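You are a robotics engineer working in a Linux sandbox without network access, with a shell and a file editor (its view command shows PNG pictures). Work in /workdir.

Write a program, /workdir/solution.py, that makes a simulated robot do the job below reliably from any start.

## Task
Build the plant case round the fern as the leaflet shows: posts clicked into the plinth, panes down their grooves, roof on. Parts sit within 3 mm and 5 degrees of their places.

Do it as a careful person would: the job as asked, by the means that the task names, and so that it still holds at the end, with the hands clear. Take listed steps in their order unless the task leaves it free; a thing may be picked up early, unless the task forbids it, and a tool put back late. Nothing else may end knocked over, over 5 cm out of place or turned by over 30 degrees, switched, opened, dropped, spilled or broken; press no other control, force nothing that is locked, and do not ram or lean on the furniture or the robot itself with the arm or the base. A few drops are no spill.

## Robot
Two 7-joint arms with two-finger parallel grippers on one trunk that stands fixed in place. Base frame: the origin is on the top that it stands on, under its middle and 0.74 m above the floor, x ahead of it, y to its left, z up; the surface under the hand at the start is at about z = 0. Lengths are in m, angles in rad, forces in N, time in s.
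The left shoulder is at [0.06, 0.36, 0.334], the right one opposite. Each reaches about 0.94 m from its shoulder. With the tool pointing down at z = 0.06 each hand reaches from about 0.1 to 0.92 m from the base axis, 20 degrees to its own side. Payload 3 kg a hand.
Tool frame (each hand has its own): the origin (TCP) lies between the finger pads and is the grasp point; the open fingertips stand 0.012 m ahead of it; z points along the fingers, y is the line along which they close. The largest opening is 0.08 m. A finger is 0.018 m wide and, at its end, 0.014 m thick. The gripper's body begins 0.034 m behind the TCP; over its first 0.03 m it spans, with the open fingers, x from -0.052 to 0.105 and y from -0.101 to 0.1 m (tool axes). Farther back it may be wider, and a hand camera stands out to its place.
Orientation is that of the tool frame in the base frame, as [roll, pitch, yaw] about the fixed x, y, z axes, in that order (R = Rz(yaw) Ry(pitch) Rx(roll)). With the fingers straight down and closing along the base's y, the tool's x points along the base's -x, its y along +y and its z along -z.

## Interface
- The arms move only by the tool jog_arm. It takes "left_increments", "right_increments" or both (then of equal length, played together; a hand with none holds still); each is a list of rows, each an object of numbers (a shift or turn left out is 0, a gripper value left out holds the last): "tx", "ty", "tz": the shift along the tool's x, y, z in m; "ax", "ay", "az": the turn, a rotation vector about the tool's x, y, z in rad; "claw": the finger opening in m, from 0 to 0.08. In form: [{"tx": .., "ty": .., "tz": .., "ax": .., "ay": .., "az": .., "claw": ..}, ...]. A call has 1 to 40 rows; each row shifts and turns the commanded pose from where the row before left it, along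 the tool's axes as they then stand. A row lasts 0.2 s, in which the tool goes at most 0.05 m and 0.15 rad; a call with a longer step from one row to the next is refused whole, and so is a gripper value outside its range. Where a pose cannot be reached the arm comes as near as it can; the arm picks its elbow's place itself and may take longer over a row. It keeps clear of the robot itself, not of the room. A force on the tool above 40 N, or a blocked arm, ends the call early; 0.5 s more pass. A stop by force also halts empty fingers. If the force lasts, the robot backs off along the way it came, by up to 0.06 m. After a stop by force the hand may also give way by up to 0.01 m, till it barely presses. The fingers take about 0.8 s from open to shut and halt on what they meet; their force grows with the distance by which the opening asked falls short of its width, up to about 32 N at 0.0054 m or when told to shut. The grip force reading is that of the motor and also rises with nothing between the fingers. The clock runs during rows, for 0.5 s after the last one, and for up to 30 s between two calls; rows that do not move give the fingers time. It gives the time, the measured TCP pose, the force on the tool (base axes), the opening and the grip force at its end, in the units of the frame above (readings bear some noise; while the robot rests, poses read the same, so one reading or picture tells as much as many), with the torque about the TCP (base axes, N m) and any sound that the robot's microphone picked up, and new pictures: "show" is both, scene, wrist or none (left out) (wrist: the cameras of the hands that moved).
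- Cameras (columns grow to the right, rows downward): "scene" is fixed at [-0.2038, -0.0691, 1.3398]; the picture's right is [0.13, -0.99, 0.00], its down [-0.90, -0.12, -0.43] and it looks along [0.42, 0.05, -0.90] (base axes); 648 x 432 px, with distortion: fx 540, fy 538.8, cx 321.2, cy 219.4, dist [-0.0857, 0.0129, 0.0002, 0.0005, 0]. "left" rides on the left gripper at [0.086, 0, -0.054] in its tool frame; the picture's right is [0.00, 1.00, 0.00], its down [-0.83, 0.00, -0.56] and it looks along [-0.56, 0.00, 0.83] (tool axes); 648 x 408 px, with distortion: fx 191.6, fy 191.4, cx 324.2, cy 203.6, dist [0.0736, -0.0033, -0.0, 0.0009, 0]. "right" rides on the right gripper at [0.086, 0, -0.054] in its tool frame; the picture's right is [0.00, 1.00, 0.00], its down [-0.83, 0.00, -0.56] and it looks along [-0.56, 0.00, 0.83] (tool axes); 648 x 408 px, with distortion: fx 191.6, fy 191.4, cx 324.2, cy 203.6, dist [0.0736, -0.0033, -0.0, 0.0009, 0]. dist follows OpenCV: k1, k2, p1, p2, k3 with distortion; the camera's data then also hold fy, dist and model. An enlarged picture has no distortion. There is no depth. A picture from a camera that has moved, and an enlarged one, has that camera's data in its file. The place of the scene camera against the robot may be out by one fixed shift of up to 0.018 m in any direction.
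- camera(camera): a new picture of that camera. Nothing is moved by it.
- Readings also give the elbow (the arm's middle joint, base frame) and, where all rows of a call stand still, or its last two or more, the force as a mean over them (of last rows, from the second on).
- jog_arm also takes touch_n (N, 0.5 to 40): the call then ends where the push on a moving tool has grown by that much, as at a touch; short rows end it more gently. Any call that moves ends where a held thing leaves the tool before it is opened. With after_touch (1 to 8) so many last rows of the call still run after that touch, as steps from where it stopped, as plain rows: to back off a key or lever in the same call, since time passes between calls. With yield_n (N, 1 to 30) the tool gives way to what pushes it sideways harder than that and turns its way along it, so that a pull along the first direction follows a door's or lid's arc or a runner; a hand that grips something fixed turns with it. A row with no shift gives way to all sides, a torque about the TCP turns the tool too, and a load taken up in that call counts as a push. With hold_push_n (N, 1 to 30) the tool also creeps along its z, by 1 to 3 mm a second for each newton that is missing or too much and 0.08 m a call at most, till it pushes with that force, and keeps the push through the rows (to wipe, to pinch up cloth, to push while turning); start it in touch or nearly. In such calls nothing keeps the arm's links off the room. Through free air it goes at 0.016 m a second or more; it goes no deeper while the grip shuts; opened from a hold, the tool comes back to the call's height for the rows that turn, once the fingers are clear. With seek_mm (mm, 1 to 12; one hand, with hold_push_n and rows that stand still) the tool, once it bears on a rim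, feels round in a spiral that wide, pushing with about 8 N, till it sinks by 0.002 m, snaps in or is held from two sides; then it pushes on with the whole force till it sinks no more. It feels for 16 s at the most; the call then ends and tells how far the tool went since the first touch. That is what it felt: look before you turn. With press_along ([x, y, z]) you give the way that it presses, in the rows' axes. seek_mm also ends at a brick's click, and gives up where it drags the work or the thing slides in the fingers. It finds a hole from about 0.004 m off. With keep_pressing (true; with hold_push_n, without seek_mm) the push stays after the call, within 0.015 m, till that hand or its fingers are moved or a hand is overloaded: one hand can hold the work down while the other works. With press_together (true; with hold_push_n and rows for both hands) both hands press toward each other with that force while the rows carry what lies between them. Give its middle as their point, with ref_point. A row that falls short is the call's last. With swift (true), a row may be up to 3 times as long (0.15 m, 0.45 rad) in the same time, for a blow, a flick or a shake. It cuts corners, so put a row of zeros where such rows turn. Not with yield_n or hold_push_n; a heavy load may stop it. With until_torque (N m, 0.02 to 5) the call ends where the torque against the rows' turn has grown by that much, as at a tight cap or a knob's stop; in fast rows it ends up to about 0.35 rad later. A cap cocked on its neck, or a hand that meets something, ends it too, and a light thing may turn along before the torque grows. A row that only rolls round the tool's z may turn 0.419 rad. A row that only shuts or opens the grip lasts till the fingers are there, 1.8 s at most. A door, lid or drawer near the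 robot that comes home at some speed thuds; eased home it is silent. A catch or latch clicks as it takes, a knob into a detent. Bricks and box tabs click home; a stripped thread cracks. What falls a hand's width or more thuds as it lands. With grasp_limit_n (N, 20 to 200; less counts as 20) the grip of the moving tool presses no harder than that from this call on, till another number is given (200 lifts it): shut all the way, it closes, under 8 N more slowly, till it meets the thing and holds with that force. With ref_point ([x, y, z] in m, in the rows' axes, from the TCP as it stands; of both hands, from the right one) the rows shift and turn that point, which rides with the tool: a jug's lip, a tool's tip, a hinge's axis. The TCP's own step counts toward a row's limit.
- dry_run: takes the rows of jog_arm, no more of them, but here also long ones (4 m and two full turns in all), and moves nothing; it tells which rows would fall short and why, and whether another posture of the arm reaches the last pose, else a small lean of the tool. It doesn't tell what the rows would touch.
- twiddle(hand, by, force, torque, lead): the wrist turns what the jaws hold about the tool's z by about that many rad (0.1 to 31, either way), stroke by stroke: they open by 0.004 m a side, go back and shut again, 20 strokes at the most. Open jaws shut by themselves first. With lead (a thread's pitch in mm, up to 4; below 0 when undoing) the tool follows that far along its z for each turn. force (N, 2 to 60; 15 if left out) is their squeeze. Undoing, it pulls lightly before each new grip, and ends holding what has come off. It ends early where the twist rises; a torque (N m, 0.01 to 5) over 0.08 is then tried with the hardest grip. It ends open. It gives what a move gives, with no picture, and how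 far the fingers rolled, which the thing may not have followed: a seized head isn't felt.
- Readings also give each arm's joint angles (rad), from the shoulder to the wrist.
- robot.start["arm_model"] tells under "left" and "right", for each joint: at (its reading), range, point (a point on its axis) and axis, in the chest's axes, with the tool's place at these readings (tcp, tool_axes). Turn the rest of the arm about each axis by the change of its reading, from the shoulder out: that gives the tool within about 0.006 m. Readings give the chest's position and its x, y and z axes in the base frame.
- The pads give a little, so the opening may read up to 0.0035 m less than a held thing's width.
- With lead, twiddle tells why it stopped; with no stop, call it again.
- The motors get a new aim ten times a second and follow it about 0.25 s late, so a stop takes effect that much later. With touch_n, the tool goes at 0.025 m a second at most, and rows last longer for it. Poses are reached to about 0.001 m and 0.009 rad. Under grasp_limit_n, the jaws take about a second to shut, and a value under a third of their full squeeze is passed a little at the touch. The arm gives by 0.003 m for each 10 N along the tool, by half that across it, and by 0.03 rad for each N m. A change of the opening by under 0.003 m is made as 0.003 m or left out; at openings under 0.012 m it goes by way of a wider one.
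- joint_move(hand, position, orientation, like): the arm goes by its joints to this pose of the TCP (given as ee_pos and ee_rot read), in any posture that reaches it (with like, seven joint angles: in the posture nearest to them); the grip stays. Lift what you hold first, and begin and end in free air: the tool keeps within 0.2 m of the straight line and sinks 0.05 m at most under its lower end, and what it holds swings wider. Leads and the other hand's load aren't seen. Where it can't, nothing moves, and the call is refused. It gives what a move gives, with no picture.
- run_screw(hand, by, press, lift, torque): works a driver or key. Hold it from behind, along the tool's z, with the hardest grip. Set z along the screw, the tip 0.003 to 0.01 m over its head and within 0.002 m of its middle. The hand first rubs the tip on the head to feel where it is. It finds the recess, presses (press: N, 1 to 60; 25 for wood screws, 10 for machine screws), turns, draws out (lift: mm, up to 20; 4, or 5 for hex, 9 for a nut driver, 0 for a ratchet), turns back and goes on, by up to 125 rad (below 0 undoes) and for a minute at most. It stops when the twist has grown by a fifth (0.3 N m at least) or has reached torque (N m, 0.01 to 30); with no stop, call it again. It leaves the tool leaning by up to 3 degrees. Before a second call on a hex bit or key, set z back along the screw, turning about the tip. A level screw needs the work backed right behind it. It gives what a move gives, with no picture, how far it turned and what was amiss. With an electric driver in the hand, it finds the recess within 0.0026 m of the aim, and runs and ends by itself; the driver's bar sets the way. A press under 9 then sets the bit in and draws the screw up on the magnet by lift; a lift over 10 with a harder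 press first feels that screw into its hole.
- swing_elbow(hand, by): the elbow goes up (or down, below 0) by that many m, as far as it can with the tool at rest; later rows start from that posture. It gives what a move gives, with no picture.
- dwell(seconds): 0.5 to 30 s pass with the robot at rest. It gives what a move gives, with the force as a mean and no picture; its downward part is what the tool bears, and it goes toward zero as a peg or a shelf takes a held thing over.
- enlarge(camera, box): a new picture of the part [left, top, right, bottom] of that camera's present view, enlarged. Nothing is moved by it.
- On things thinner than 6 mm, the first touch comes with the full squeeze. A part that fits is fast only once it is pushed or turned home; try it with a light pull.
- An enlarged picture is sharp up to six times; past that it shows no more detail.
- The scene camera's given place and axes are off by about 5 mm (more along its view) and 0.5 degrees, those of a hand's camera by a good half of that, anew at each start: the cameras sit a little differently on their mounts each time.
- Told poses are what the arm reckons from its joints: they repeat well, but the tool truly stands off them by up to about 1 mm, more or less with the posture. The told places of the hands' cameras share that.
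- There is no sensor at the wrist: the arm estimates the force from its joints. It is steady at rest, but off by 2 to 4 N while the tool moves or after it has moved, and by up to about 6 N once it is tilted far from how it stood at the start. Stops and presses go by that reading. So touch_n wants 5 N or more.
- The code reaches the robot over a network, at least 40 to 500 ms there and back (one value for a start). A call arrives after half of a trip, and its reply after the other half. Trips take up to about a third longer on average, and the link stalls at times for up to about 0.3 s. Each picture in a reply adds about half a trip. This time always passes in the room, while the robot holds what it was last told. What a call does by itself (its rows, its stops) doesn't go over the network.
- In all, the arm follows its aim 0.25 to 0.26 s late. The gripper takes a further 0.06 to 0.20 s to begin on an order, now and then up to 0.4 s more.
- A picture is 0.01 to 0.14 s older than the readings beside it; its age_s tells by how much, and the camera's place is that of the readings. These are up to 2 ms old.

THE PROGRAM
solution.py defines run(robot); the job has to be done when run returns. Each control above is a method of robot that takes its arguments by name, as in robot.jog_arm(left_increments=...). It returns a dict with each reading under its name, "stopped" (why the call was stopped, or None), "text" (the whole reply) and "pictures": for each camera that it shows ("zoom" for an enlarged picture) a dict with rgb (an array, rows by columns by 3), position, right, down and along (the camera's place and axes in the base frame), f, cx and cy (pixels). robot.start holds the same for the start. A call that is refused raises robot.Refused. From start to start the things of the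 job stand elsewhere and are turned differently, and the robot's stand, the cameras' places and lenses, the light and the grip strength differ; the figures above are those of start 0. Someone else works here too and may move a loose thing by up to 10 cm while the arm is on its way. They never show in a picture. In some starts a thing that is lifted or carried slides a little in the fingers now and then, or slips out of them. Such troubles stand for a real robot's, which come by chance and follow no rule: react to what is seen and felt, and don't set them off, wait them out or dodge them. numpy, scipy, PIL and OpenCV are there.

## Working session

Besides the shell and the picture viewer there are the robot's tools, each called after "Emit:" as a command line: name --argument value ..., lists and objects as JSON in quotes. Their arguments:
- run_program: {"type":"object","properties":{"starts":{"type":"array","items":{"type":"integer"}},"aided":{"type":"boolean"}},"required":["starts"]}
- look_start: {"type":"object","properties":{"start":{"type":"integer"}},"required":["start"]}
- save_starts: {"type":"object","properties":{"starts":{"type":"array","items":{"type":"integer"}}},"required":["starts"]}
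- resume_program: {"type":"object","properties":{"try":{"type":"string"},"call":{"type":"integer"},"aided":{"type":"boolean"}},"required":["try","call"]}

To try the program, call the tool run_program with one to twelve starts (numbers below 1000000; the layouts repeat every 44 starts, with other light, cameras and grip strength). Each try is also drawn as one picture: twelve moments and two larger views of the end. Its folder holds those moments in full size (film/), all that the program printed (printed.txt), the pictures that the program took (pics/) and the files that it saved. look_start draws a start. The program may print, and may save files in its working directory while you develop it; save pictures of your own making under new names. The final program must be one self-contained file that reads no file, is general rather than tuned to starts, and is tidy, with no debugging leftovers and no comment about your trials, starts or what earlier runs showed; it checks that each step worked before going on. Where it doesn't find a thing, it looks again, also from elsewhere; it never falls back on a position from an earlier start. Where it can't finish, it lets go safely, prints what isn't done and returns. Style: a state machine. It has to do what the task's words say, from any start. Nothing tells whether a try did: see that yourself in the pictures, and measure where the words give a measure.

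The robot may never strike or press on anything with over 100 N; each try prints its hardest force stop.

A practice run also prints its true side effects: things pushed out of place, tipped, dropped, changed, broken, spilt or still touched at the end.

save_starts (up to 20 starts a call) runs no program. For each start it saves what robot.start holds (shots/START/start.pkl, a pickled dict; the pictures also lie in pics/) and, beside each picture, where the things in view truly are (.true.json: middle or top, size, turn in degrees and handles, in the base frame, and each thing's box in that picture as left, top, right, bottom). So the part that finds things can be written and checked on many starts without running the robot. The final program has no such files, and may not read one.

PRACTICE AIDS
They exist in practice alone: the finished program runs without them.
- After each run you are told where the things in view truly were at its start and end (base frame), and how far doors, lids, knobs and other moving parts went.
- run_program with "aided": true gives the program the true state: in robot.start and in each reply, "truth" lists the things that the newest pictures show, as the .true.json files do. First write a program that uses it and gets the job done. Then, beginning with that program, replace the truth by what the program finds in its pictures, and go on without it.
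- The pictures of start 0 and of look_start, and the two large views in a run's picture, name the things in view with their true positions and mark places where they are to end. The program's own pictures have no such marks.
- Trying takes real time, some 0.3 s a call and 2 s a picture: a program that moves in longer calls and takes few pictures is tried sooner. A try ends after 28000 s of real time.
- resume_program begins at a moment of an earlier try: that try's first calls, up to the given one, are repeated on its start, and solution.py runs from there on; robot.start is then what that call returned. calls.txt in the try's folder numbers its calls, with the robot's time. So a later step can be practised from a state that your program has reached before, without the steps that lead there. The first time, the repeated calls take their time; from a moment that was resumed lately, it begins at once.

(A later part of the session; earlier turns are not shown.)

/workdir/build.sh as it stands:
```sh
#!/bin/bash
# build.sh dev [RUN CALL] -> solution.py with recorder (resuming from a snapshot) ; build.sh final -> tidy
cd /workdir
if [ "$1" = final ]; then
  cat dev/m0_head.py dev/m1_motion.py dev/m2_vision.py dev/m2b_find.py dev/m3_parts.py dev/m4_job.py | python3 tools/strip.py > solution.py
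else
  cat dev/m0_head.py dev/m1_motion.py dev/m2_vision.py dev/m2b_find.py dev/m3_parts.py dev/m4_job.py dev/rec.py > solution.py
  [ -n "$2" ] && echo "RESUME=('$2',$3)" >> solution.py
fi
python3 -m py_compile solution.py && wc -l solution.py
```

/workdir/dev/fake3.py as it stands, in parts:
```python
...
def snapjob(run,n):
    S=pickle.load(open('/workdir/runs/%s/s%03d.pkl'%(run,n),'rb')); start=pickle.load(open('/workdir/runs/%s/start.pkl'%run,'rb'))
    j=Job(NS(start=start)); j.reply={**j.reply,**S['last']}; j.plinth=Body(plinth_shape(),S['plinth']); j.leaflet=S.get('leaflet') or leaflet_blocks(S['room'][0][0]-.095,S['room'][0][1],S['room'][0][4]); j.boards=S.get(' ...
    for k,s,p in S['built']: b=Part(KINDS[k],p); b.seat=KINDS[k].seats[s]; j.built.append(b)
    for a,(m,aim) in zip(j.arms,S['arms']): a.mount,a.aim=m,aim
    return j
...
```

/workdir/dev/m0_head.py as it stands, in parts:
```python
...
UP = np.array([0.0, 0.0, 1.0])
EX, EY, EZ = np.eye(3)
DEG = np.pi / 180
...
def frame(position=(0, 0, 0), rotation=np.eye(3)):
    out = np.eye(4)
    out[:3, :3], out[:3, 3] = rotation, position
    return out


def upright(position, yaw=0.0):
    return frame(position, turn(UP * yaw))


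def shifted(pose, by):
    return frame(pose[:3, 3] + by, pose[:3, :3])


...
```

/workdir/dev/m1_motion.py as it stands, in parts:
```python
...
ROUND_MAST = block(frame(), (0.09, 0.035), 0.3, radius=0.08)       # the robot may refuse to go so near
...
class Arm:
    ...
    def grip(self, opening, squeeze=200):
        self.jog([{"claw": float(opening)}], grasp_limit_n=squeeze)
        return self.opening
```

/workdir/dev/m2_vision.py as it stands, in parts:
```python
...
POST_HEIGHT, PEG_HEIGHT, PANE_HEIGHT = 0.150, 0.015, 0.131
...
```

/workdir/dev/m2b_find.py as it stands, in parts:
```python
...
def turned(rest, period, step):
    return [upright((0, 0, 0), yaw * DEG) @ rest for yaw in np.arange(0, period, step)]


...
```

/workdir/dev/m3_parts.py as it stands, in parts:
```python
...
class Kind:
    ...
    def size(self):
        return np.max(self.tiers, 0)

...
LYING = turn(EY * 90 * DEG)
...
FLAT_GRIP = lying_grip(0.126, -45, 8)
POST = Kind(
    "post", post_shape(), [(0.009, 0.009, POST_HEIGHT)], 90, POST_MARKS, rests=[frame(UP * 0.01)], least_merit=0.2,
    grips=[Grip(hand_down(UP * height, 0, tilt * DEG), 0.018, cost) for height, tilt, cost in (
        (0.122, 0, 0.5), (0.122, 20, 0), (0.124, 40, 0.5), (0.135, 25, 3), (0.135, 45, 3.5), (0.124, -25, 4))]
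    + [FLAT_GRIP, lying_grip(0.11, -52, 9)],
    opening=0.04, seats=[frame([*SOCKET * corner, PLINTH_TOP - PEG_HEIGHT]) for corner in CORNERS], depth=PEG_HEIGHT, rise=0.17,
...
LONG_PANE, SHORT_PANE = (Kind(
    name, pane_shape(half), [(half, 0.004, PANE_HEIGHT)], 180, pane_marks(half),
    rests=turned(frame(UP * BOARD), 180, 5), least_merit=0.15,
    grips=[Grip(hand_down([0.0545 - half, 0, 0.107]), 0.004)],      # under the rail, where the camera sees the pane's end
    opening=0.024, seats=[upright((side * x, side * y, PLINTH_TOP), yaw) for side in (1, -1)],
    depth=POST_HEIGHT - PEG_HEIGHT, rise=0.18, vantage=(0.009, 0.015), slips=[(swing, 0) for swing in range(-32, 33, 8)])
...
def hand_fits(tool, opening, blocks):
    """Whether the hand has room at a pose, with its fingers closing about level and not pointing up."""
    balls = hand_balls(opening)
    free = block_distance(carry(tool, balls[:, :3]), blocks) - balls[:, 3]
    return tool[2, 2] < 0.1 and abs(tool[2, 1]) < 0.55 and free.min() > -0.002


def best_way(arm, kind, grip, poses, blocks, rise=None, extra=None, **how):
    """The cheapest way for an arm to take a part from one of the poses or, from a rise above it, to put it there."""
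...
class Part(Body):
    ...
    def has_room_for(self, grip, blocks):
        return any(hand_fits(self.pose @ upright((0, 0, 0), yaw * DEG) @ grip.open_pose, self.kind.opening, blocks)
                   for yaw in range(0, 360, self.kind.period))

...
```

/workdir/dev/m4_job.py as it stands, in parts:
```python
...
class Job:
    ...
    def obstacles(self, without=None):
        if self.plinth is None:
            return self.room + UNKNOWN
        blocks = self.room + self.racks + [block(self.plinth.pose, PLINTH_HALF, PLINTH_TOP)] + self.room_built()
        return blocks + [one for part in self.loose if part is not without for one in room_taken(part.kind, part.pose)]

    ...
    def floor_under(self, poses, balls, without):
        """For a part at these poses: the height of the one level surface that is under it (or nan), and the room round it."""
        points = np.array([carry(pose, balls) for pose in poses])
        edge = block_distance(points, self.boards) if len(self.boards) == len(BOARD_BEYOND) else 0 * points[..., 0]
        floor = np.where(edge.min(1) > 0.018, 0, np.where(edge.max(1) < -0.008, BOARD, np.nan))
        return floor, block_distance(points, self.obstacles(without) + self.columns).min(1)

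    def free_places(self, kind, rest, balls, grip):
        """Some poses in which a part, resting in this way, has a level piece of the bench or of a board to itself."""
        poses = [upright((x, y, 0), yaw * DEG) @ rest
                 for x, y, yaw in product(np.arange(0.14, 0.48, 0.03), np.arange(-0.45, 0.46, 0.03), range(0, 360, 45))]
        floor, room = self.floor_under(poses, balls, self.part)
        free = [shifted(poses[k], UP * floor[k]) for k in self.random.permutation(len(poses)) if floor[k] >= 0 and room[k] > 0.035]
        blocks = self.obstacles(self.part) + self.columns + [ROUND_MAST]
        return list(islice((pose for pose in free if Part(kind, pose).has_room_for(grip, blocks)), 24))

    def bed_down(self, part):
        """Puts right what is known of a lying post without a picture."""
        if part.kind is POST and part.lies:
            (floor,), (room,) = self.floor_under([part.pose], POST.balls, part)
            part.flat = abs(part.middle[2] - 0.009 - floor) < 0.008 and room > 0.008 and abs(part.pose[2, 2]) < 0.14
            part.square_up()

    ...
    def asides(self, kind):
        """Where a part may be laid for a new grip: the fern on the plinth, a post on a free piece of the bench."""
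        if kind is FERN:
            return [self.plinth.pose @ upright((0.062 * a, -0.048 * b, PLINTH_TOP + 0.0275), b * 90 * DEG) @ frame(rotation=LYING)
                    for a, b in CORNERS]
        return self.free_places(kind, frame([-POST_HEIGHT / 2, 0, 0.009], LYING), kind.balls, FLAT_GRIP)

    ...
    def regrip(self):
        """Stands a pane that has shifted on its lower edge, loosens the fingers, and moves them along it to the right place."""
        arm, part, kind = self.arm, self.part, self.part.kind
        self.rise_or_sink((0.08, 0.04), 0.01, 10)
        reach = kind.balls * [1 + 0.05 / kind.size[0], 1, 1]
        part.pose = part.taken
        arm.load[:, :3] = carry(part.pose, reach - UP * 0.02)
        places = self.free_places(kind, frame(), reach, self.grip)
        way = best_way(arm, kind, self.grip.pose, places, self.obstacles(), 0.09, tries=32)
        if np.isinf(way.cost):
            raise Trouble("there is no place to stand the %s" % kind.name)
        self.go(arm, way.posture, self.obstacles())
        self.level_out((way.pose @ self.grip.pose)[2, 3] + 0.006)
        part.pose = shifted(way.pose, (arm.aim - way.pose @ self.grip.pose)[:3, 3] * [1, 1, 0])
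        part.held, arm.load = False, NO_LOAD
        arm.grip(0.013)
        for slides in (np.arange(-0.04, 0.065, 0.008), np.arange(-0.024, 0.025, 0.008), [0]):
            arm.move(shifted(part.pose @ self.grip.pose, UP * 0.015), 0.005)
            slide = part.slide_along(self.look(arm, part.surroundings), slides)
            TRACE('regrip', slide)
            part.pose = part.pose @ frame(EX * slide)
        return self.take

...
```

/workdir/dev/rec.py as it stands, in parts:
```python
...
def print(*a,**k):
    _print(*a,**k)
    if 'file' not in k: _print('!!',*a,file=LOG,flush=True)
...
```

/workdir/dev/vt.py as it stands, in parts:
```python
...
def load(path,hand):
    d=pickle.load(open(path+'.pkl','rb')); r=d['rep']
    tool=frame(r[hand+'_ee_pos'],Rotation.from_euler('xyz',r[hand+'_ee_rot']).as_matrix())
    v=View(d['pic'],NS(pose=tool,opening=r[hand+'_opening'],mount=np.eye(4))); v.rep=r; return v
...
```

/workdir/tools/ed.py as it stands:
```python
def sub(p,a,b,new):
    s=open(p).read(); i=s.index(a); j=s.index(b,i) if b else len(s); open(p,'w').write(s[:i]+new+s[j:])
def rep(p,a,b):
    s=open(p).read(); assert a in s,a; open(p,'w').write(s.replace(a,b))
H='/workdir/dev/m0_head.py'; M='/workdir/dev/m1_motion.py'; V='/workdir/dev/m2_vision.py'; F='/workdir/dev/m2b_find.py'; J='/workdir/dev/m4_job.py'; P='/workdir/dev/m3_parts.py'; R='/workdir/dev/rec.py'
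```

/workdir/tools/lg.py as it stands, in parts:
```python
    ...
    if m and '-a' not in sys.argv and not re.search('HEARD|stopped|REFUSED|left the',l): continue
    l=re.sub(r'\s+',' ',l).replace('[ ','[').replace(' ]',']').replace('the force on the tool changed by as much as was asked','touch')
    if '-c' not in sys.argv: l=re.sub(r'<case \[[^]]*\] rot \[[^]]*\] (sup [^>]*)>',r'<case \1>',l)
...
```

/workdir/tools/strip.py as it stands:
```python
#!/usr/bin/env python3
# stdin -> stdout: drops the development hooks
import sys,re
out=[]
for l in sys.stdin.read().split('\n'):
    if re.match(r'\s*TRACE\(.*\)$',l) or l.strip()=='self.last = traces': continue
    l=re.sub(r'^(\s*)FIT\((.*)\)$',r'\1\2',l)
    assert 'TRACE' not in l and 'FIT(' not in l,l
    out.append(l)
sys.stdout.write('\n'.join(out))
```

```bash
cd /workdir; grep -n "test offset" runs/036_start42/log.txt; n=$(grep -n "test offset" runs/036_start42/log.txt | head -1 | cut -d: -f1); sed -n "$n,+200p" runs/036_start42/log.txt | grep -v "truth slate" | grep -E "regrip|take|!!|both|truth long" | sed 's/  */ /g; s/the force on the tool changed by as much as was asked/touch/' | cut -c1-210 | head -70
```

```text
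362:!! test offset -0.04
453:!! test offset 0.02
!! test offset -0.04
181 take jog right t 341.3 [0.4879, -0.3849, 0.1864] [-3.121, 0.003, -1.576] F [-0.6, 0.8, -0.3] o 0.0241 {'e': '-0.2 -0.7 0.3'} 
182 take jog right t 344.9 [0.4882, -0.3841, 0.1162] [-3.122, 0.002, -1.576] F [0.7, 0.1, 0.4] o 0.0241 {'touch_n': 8, 'e': '0.1 0.1 0.1'} 
183 take jog right t 346.1 [0.4882, -0.3841, 0.1164] [-3.122, 0.002, -1.576] F [0.4, -0.1, 0.7] o 0.004 {'e': '0.1 0.1 0.3'} 
184 take jog right t 347.8 [0.488, -0.3843, 0.1663] [-3.122, 0.0, -1.576] F [0.7, 0.5, -1.3] o 0.004 {'e': '-0.1 -0.1 0.2'} 
 # both <case [329. -15.5 0.5] rot [ 0.04 0. 82.78] sup 0.44/52> <long pane held [ -9.1 -0.2 105.5] rot [ 179.72 -7.5 -178.86] sup 0.35/18>
 truth long pane [0.392, 0.016, 0.268] yaw -97.0 tilt 0 mine-true [ -5. -41.1 1.1] yaw 81.4 tilt 7.3
!! the long pane has shifted in the fingers
187 regrip jog right t 355.5 [0.3854, -0.0435, 0.3895] [3.136, 0.003, -1.702] F [0.3, 0.1, -2.2] o 0.004 {'touch_n': 10, 'e': '0.8 -0.3 0.0'} 
188 regrip joi right t 358.4 [0.4702, -0.02, 0.1967] [-3.142, -0.002, -1.571] F [-1.5, -0.1, 1.0] o 0.004 {'e': '0.2 0.0 -0.3'} 
189 regrip jog right t 362.6 [0.47, -0.0194, 0.1141] [-3.142, -0.002, -1.571] F [-0.2, -0.3, 0.5] o 0.004 {'touch_n': 12, 'e': '0.0 0.6 1.1'} 
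190 regrip jog right t 363.8 [0.4699, -0.0195, 0.1138] [3.14, -0.002, -1.571] F [-0.1, -0.5, 0.7] o 0.013 {'e': '-0.1 0.5 0.8'} 
191 regrip jog right t 364.9 [0.4702, -0.0197, 0.1223] [-3.142, -0.002, -1.571] F [0.7, -0.8, -1.3] o 0.013 {'e': '0.2 0.3 0.3'} 
192 regrip enlarge {'camera': 'right', 'box': [80, 87, 567, 394]} 
 # regrip 0.0642
193 regrip jog right t 369.4 [0.4696, 0.0437, 0.123] [3.14, -0.002, -1.571] F [0.8, -1.7, 0.4] o 0.013 {'e': '-0.4 -0.5 1.0'} 
194 regrip enlarge {'camera': 'right', 'box': [80, 88, 563, 393]} 
 # regrip -0.0130
195 regrip jog right t 371.6 [0.4702, 0.031, 0.1229] [3.14, -0.002, -1.573] F [1.0, 0.3, 0.2] o 0.013 {'e': '0.2 -0.2 0.9'} 
196 regrip enlarge {'camera': 'right', 'box': [81, 88, 565, 393]} 
 # regrip 0.0002
197 take jog right t 373.4 [0.4706, 0.0314, 0.1229] [3.138, 0.0, -1.571] F [0.7, -0.1, 1.4] o 0.013 {'touch_n': 8, 'e': '0.6 0.0 15.9'} stopped in row 2 (right hand): touch 
198 take jog right t 374.6 [0.4708, 0.031, 0.1221] [3.138, 0.0, -1.571] F [0.3, -1.0, 2.1] o 0.013 {'touch_n': 8, 'e': '0.8 -0.4 15.1'} stopped in row 2 (right hand): touch 
!! take: the hand met something at the long pane
 truth long pane [0.433, -0.325, 0.075] yaw -90.0 tilt 1 mine-true [ 0.3 0.6 -0.7] yaw 89.9 tilt 0.7
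 truth long pane [0.478, 0.045, 0.014] yaw -95.0 tilt 79 mine-true [-134.1 18.5 60.3] yaw 168.7 tilt 0.2
 truth long pane [0.433, -0.325, 0.075] yaw -90.0 tilt 1 mine-true [-56. 13.8 -0.2] yaw 90.8 tilt 0.1
 truth long pane [0.433, -0.325, 0.075] yaw -90.0 tilt 1 mine-true [-54.9 -19.2 -0.5] yaw 89.7 tilt 0.3
 truth long pane [0.433, -0.325, 0.075] yaw -90.0 tilt 1 mine-true [-110.1 21. -0.3] yaw 90.4 tilt 0.4
 truth long pane [0.478, 0.045, 0.014] yaw -95.0 tilt 79 mine-true [-92.6 -72.4 60.4] yaw 85.9 tilt 0.1
 truth long pane [0.433, -0.325, 0.075] yaw -90.0 tilt 1 mine-true [-0.2 0.1 -0.5] yaw -90.2 tilt 1.4
!! test offset 0.02
230 take jog left t 435.6 [0.4321, -0.3242, 0.1861] [3.122, -0.002, 1.566] F [-1.4, 2.3, 1.3] o 0.0241 {'e': '0.3 0.7 0.1'} 
231 take jog left t 439.2 [0.4324, -0.3249, 0.1165] [3.121, -0.002, 1.566] F [0.2, 0.9, 1.4] o 0.0241 {'touch_n': 8, 'e': '0.6 0.0 0.5'} 
232 take jog left t 440.6 [0.4324, -0.3249, 0.1168] [3.121, 0.0, 1.566] F [0.3, 0.7, 1.4] o 0.004 {'e': '0.6 0.0 0.8'} 
233 take jog left t 442.1 [0.4321, -0.3247, 0.1666] [3.122, -0.002, 1.566] F [0.9, 1.3, 0.5] o 0.004 {'e': '0.3 0.2 0.6'} 
 # both <case [328.2 -16.4 0.2] rot [ 0.01 -0.07 82.89] sup 0.35/47> <long pane held [-18.3 3. 107.4] rot [-178.42 -0.63 -178.83] sup 0.23/13>
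 truth long pane [0.392, -0.004, 0.267] yaw -97.0 tilt 0 mine-true [ -1.5 -18.8 0.5] yaw -98.4 tilt 1.9
!! the long pane has shifted in the fingers
236 regrip jog left t 450.7 [0.3915, -0.004, 0.3894] [3.14, -0.003, 1.445] F [-0.9, 1.1, -0.3] o 0.004 {'touch_n': 10, 'e': '0.2 0.2 0.4'} 
237 regrip joi left t 453.5 [0.4702, -0.0104, 0.1968] [-3.14, -0.003, 1.569] F [1.5, 2.4, -0.2] o 0.004 {'e': '0.2 -0.4 -0.2'} 
238 regrip jog left t 457.8 [0.4701, -0.0104, 0.1245] [3.136, -0.005, 1.569] F [0.6, 1.3, 2.8] o 0.004 {'touch_n': 12, 'e': '0.1 -0.4 11.5'} stopped in row 17 (left hand): touch 
239 regrip jog left t 459.9 [0.472, 0.0081, 0.1237] [3.128, -0.004, 1.568] F [0.7, 1.9, 1.6] o 0.004 {'touch_n': 12, 'e': '2.0 -5.9 7.2'} stopped in row 6 (left hand): touch 
240 regrip jog left t 461.4 [0.4728, 0.0069, 0.1236] [3.126, -0.004, 1.568] F [0.3, 1.6, 1.5] o 0.004 {'touch_n': 12, 'e': '2.8 0.4 10.6'} stopped in row 2 (left hand): touch 
241 regrip jog left t 463.3 [0.4729, 0.0202, 0.1236] [3.117, 0.002, 1.565] F [0.4, 2.0, 2.0] o 0.004 {'touch_n': 12, 'e': '2.8 -10.3 8.0'} stopped in row 6 (left hand): touch 
242 regrip jog left t 464.8 [0.4742, 0.0198, 0.1233] [3.116, 0.003, 1.566] F [0.8, 2.4, 1.1] o 0.004 {'touch_n': 12, 'e': '4.1 1.0 10.3'} stopped in row 2 (left hand): touch 
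243 regrip jog left t 466.6 [0.4744, 0.03, 0.1235] [3.115, 0.004, 1.574] F [0.8, 1.3, 2.2] o 0.004 {'touch_n': 12, 'e': '4.2 -12.8 8.2'} stopped in row 5 (left hand): touch 
244 regrip jog left t 468.0 [0.4747, 0.0297, 0.1234] [3.114, 0.005, 1.572] F [0.0, 2.3, 2.6] o 0.004 {'touch_n': 12, 'e': '4.6 0.9 10.4'} stopped in row 2 (left hand): touch 
245 regrip jog left t 469.5 [0.4744, 0.0315, 0.1233] [3.117, 0.0, 1.574] F [0.2, 2.3, 1.5] o 0.004 {'touch_n': 12, 'e': '4.3 -21.3 7.9'} stopped in row 3 (left hand): touch 
246 regrip jog left t 470.8 [0.4756, 0.0308, 0.1231] [3.112, 0.007, 1.571] F [0.8, 2.4, 1.9] o 0.004 {'touch_n': 12, 'e': '5.5 -0.5 10.1'} stopped in row 2 (left hand): touch 
247 regrip jog left t 472.8 [0.4755, 0.0154, 0.1216] [3.105, 0.005, 1.571] F [-0.4, 2.0, 0.8] o 0.004 {'touch_n': 12, 'e': '5.4 8.1 6.5'} stopped in row 6 (left hand): touch 
248 regrip jog left t 474.0 [0.476, 0.0156, 0.1133] [3.105, 0.005, 1.571] F [0.8, 2.1, 1.7] o 0.004 {'touch_n': 12, 'e': '0.5 0.2 0.3'} 
249 regrip jog left t 475.1 [0.476, 0.0156, 0.1133] [3.105, 0.005, 1.571] F [1.0, 1.6, 1.5] o 0.013 {'e': '0.5 0.2 0.3'} 
250 regrip jog left t 476.3 [0.4751, 0.0161, 0.1225] [3.14, 0.0, 1.571] F [0.6, 1.7, -0.3] o 0.013 {'e': '-0.4 0.7 0.5'} 
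251 regrip enlarge {'camera': 'left', 'box': [78, 90, 567, 398]} 
 # regrip -0.0181
252 regrip jog left t 479.4 [0.4759, 0.0336, 0.1228] [3.14, -0.002, 1.574] F [-0.6, 0.2, 1.0] o 0.013 {'e': '0.4 0.1 0.8'} 
253 regrip enlarge {'camera': 'left', 'box': [76, 90, 565, 398]} 
 # regrip -0.0221
254 regrip jog left t 482.1 [0.4758, 0.0554, 0.1232] [-3.138, 0.0, 1.574] F [-1.5, -0.1, 3.2] o 0.013 {'e': '0.3 -0.2 1.2'} 
255 regrip enlarge {'camera': 'left', 'box': [76, 89, 565, 397]} 
 # regrip -0.0004
256 take jog left t 483.8 [0.4759, 0.0554, 0.1229] [-3.135, 0.002, 1.574] F [0.0, 1.0, 2.8] o 0.013 {'touch_n': 8, 'e': '0.4 -0.5 15.9'} stopped in row 2 (left hand): touch 
257 take jog left t 485.0 [0.4757, 0.0549, 0.1228] [-3.133, 0.002, 1.573] F [-0.2, 0.7, 3.7] o 0.013 {'touch_n': 8, 'e': '0.2 -1.0 15.8'} stopped in row 2 (left hand): touch 
!! take: the hand met something at the long pane
 truth long pane [0.447, -0.011, 0.019] yaw 15.0 tilt 86 mine-true [ -69.4 -325.3 55.5] yaw 89.6 tilt 0.0
 truth long pane [0.447, -0.011, 0.019] yaw 15.0 tilt 86 mine-true [ -68.6 -293.1 55.4] yaw 90.1 tilt 0.4
 truth long pane [0.447, -0.011, 0.019] yaw 15.0 tilt 86 mine-true [-124. -293.4 55.3] yaw 90.0 tilt 0.4
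 truth long pane [0.447, -0.011, 0.019] yaw 15.0 tilt 86 mine-true [-124.2 -332.7 55.6] yaw 89.8 tilt 0.2
 truth long pane [0.447, -0.011, 0.019] yaw 15.0 tilt 86 mine-true [-104.6 82.9 56. ] yaw 3.2 tilt 0.0
```

```bash
cd /workdir && cat > /tmp/e.py <<'EOF'
exec(open('/workdir/tools/ed.py').read())
rep(J,'''    def free_places(self, kind, rest, balls, grip):
        """Some poses in which a part, resting in this way, has a level piece of the bench or of a board to itself."""''','''    def free_places(self, rest, balls, tools):
        """Some poses in which a part, resting in this way, has a level place to itself, with room for the hand's poses."""''')
rep(J,"return list(islice((pose for pose in free if Part(kind, pose).has_room_for(grip, blocks)), 24))",
      "return list(islice((pose for pose in free if all(hand_fits(pose @ tool, 0.04, blocks) for tool in tools)), 24))")
rep(J,"self.free_places(kind, frame([-POST_HEIGHT / 2, 0, 0.009], LYING), kind.balls, FLAT_GRIP)","self.free_places(frame([-POST_HEIGHT / 2, 0, 0.009], LYING), kind.balls, [FLAT_GRIP.pose])")
rep(J,'''        places = self.free_places(kind, frame(), reach, self.grip)
''','''        tools = [tool for slide in np.linspace(-0.07, 0.07, 5) for tool in turned(shifted(self.grip.pose, EX * slide), 360, 180)]
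        places = self.free_places(frame(), reach, tools)
''')
EOF
python3 /tmp/e.py && ./build.sh dev && cat dev/fake3.py && cat > /tmp/t.py <<'EOF'
exec(open('/workdir/dev/fake3.py').read())
import time
for run in sorted(glob.glob('/workdir/runs/03[26]_*')):
    S=sorted(glob.glob(run+'/s[0-9]*.pkl'),key=lambda p:int(p.split('/s')[-1][:-4]))
    S=[p for p in S if len(pickle.load(open(p,'rb'))['built'])==5]
    if not S: continue
    j=snapjob(run[14:],int(S[0].split('/s')[-1][:-4])); out=[]
    kind=LONG_PANE; j.part=[p for p in j.loose if p.kind is kind][0]; j.loose.remove(j.part); g=kind.grips[0]
    reach = kind.balls * [1 + 0.05 / kind.size[0], 1, 1]
    tools = [tool for slide in np.linspace(-0.07, 0.07, 5) for tool in turned(shifted(g.pose, EX * slide), 360, 180)]
    t=time.time(); pl=j.free_places(frame(),reach,tools)
    print(run[14:],len(pl),[round(best_way(a,kind,g.pose,pl,j.obstacles(),.09,tries=32).cost,1) for a in j.arms],len(j.asides(POST)),'%.1fs'%(time.time()-t))
EOF
python3 /tmp/t.py
```

```text
2076 solution.py
exec(open('/workdir/dev/fake2.py').read())
def FIT(f): return f
def snapjob(run,n):
    S=pickle.load(open('/workdir/runs/%s/s%03d.pkl'%(run,n),'rb')); start=pickle.load(open('/workdir/runs/%s/start.pkl'%run,'rb'))
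    j=Job(NS(start=start)); j.reply={**j.reply,**S['last']}; j.plinth=Body(plinth_shape(),S['plinth']); j.leaflet=S.get('leaflet') or leaflet_blocks(S['room'][0][0]-.095,S['room'][0][1],S['room'][0][4]); j.boards=S.get('boards',[]); j.corner=S.get('corner') or corner_blocks(*np.median([p[:2,3] for k,p in pickle.load(open('/workdir/runs/%s/s031.pkl'%run,'rb'))['loose'] if KINDS[k] in PANES],0)); j.racks=S.get('racks',[]); j.loose=[Part(KINDS[k],p) for k,p in S['loose']]
    for k,s,p in S['built']: b=Part(KINDS[k],p); b.seat=KINDS[k].seats[s]; j.built.append(b)
    for a,(m,aim) in zip(j.arms,S['arms']): a.mount,a.aim=m,aim
    return j
def tightest(tool,opening,blocks):
    b=hand_balls(opening); at=carry(tool,b[:,:3]); d=np.array([block_distance(at,[k]) for k in blocks])-b[:,3]
    k,i=np.unravel_index(d.argmin(),d.shape); return 'free %.4f ball %s block %s'%(d.min(),b[i],np.array(blocks[k]))Traceback (most recent call last):
  File "/tmp/t.py", line 3, in <module>
    for run in sorted(glob.glob('/workdir/runs/03[26]_*')):
                      ^^^^
NameError: name 'glob' is not defined. Did you forget to import 'glob'?
```

```bash
cd /workdir && sed -i 's/^import time/import time,glob/' /tmp/t.py && python3 /tmp/t.py
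```

```text
032_start12 12 [np.float64(inf), np.float64(0.6)] 24 1.6s
032_start17 12 [np.float64(inf), np.float64(0.4)] 10 1.3s
032_start26 24 [np.float64(1.7), np.float64(0.5)] 24 2.7s
032_start29 20 [np.float64(1.7), np.float64(1.6)] 24 2.1s
032_start30 8 [np.float64(3.5), np.float64(0.4)] 18 1.1s
032_start34 16 [np.float64(1.5), np.float64(0.7)] 24 2.2s
032_start35 22 [np.float64(1.8), np.float64(0.6)] 24 2.0s
032_start36 20 [np.float64(0.4), np.float64(0.3)] 24 2.3s
032_start38 4 [np.float64(inf), np.float64(0.5)] 13 0.8s
032_start39 4 [np.float64(inf), np.float64(2.6)] 4 0.6s
032_start40 14 [np.float64(inf), np.float64(0.5)] 24 1.6s
032_start5 6 [np.float64(inf), np.float64(0.9)] 21 0.9s
036_start19 0 [inf, inf] 24 0.5s
036_start22 12 [np.float64(inf), np.float64(0.6)] 24 1.4s
036_start32 12 [np.float64(inf), np.float64(0.8)] 23 1.5s
036_start42 6 [np.float64(inf), np.float64(1.8)] 22 1.2s
```

```bash
cd /workdir && cat > /tmp/e.py <<'EOF'
exec(open('/workdir/tools/ed.py').read())
sub(J,'''    def free_places(self''','''    def bed_down''','''    def free_places(self, rest, balls, margin, tools):
        """Some poses in which a part, resting in this way, has a level place to itself, with room for the hand's poses."""
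        poses = [upright((x, y, 0), yaw * DEG) @ rest
                 for x, y, yaw in product(np.arange(0.14, 0.5, 0.025), np.arange(-0.5, 0.51, 0.025), range(0, 360, 45))]
        floor, room = self.floor_under(poses, balls, self.part)
        free = [shifted(poses[k], UP * floor[k]) for k in self.random.permutation(len(poses)) if floor[k] >= 0 and room[k] > margin]
        blocks = self.obstacles(self.part) + self.columns + [ROUND_MAST]
        return list(islice((pose for pose in free if all(hand_fits(pose @ tool, 0.04, blocks) for tool in tools)), 24))

''')
rep(J,"kind.balls, [FLAT_GRIP.pose])","kind.balls, 0.035, [FLAT_GRIP.pose])")
rep(J,'''        tools = [tool for slide in np.linspace(-0.07, 0.07, 5) for tool in turned(shifted(self.grip.pose, EX * slide), 360, 180)]
        places = self.free_places(frame(), reach, tools)
''','''        tools = [tool for slide in np.linspace(-0.06, 0.06, 5) for tool in turned(shifted(self.grip.pose, EX * slide), 360, 180)]
        places = self.free_places(frame(), reach, 0.02, tools)
''')
EOF
python3 /tmp/e.py && ./build.sh dev && sed -i 's/free_places(frame(),reach,tools)/free_places(frame(),reach,.02,tools)/; s/-0.07, 0.07/-0.06, 0.06/; s/round(best_way(a,kind,g.pose,pl,j.obstacles(),.09,tries=32).cost,1)/"%.1f"%best_way(a,kind,g.pose,pl,j.obstacles(),.09,tries=32).cost/' /tmp/t.py && python3 /tmp/t.py
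```

```text
2076 solution.py
032_start12 24 ['1.6', '0.6'] 24 3.2s
032_start17 16 ['0.3', '0.4'] 22 2.2s
032_start26 24 ['0.6', '0.5'] 24 3.2s
032_start29 24 ['1.6', '1.2'] 24 3.2s
032_start30 16 ['0.7', '0.4'] 24 2.1s
032_start34 24 ['1.5', '0.7'] 24 2.9s
032_start35 24 ['1.3', '0.6'] 24 2.9s
032_start36 24 ['0.4', '0.4'] 24 3.3s
032_start38 24 ['0.7', '0.5'] 24 2.9s
032_start39 24 ['0.4', '0.4'] 21 3.0s
032_start40 24 ['2.1', '0.5'] 24 2.8s
032_start5 24 ['2.1', '0.5'] 24 2.7s
036_start19 14 ['3.1', '1.6'] 24 1.9s
036_start22 24 ['2.2', '0.8'] 24 2.3s
036_start32 24 ['2.0', '0.6'] 24 2.7s
036_start42 24 ['2.0', '0.8'] 24 2.7s
```

```bash
cd /workdir && ./build.sh dev && tail -2 solution.py | cut -c1-80
```

```text
2076 solution.py
        j.arm=None if S['arm'] is None else j.arms[S['arm']]; j.begin=getattr(j,
    j.run(); import resource; print('t',r.last['t'],'calls',r.n,'cpu %.0f'%time.
```

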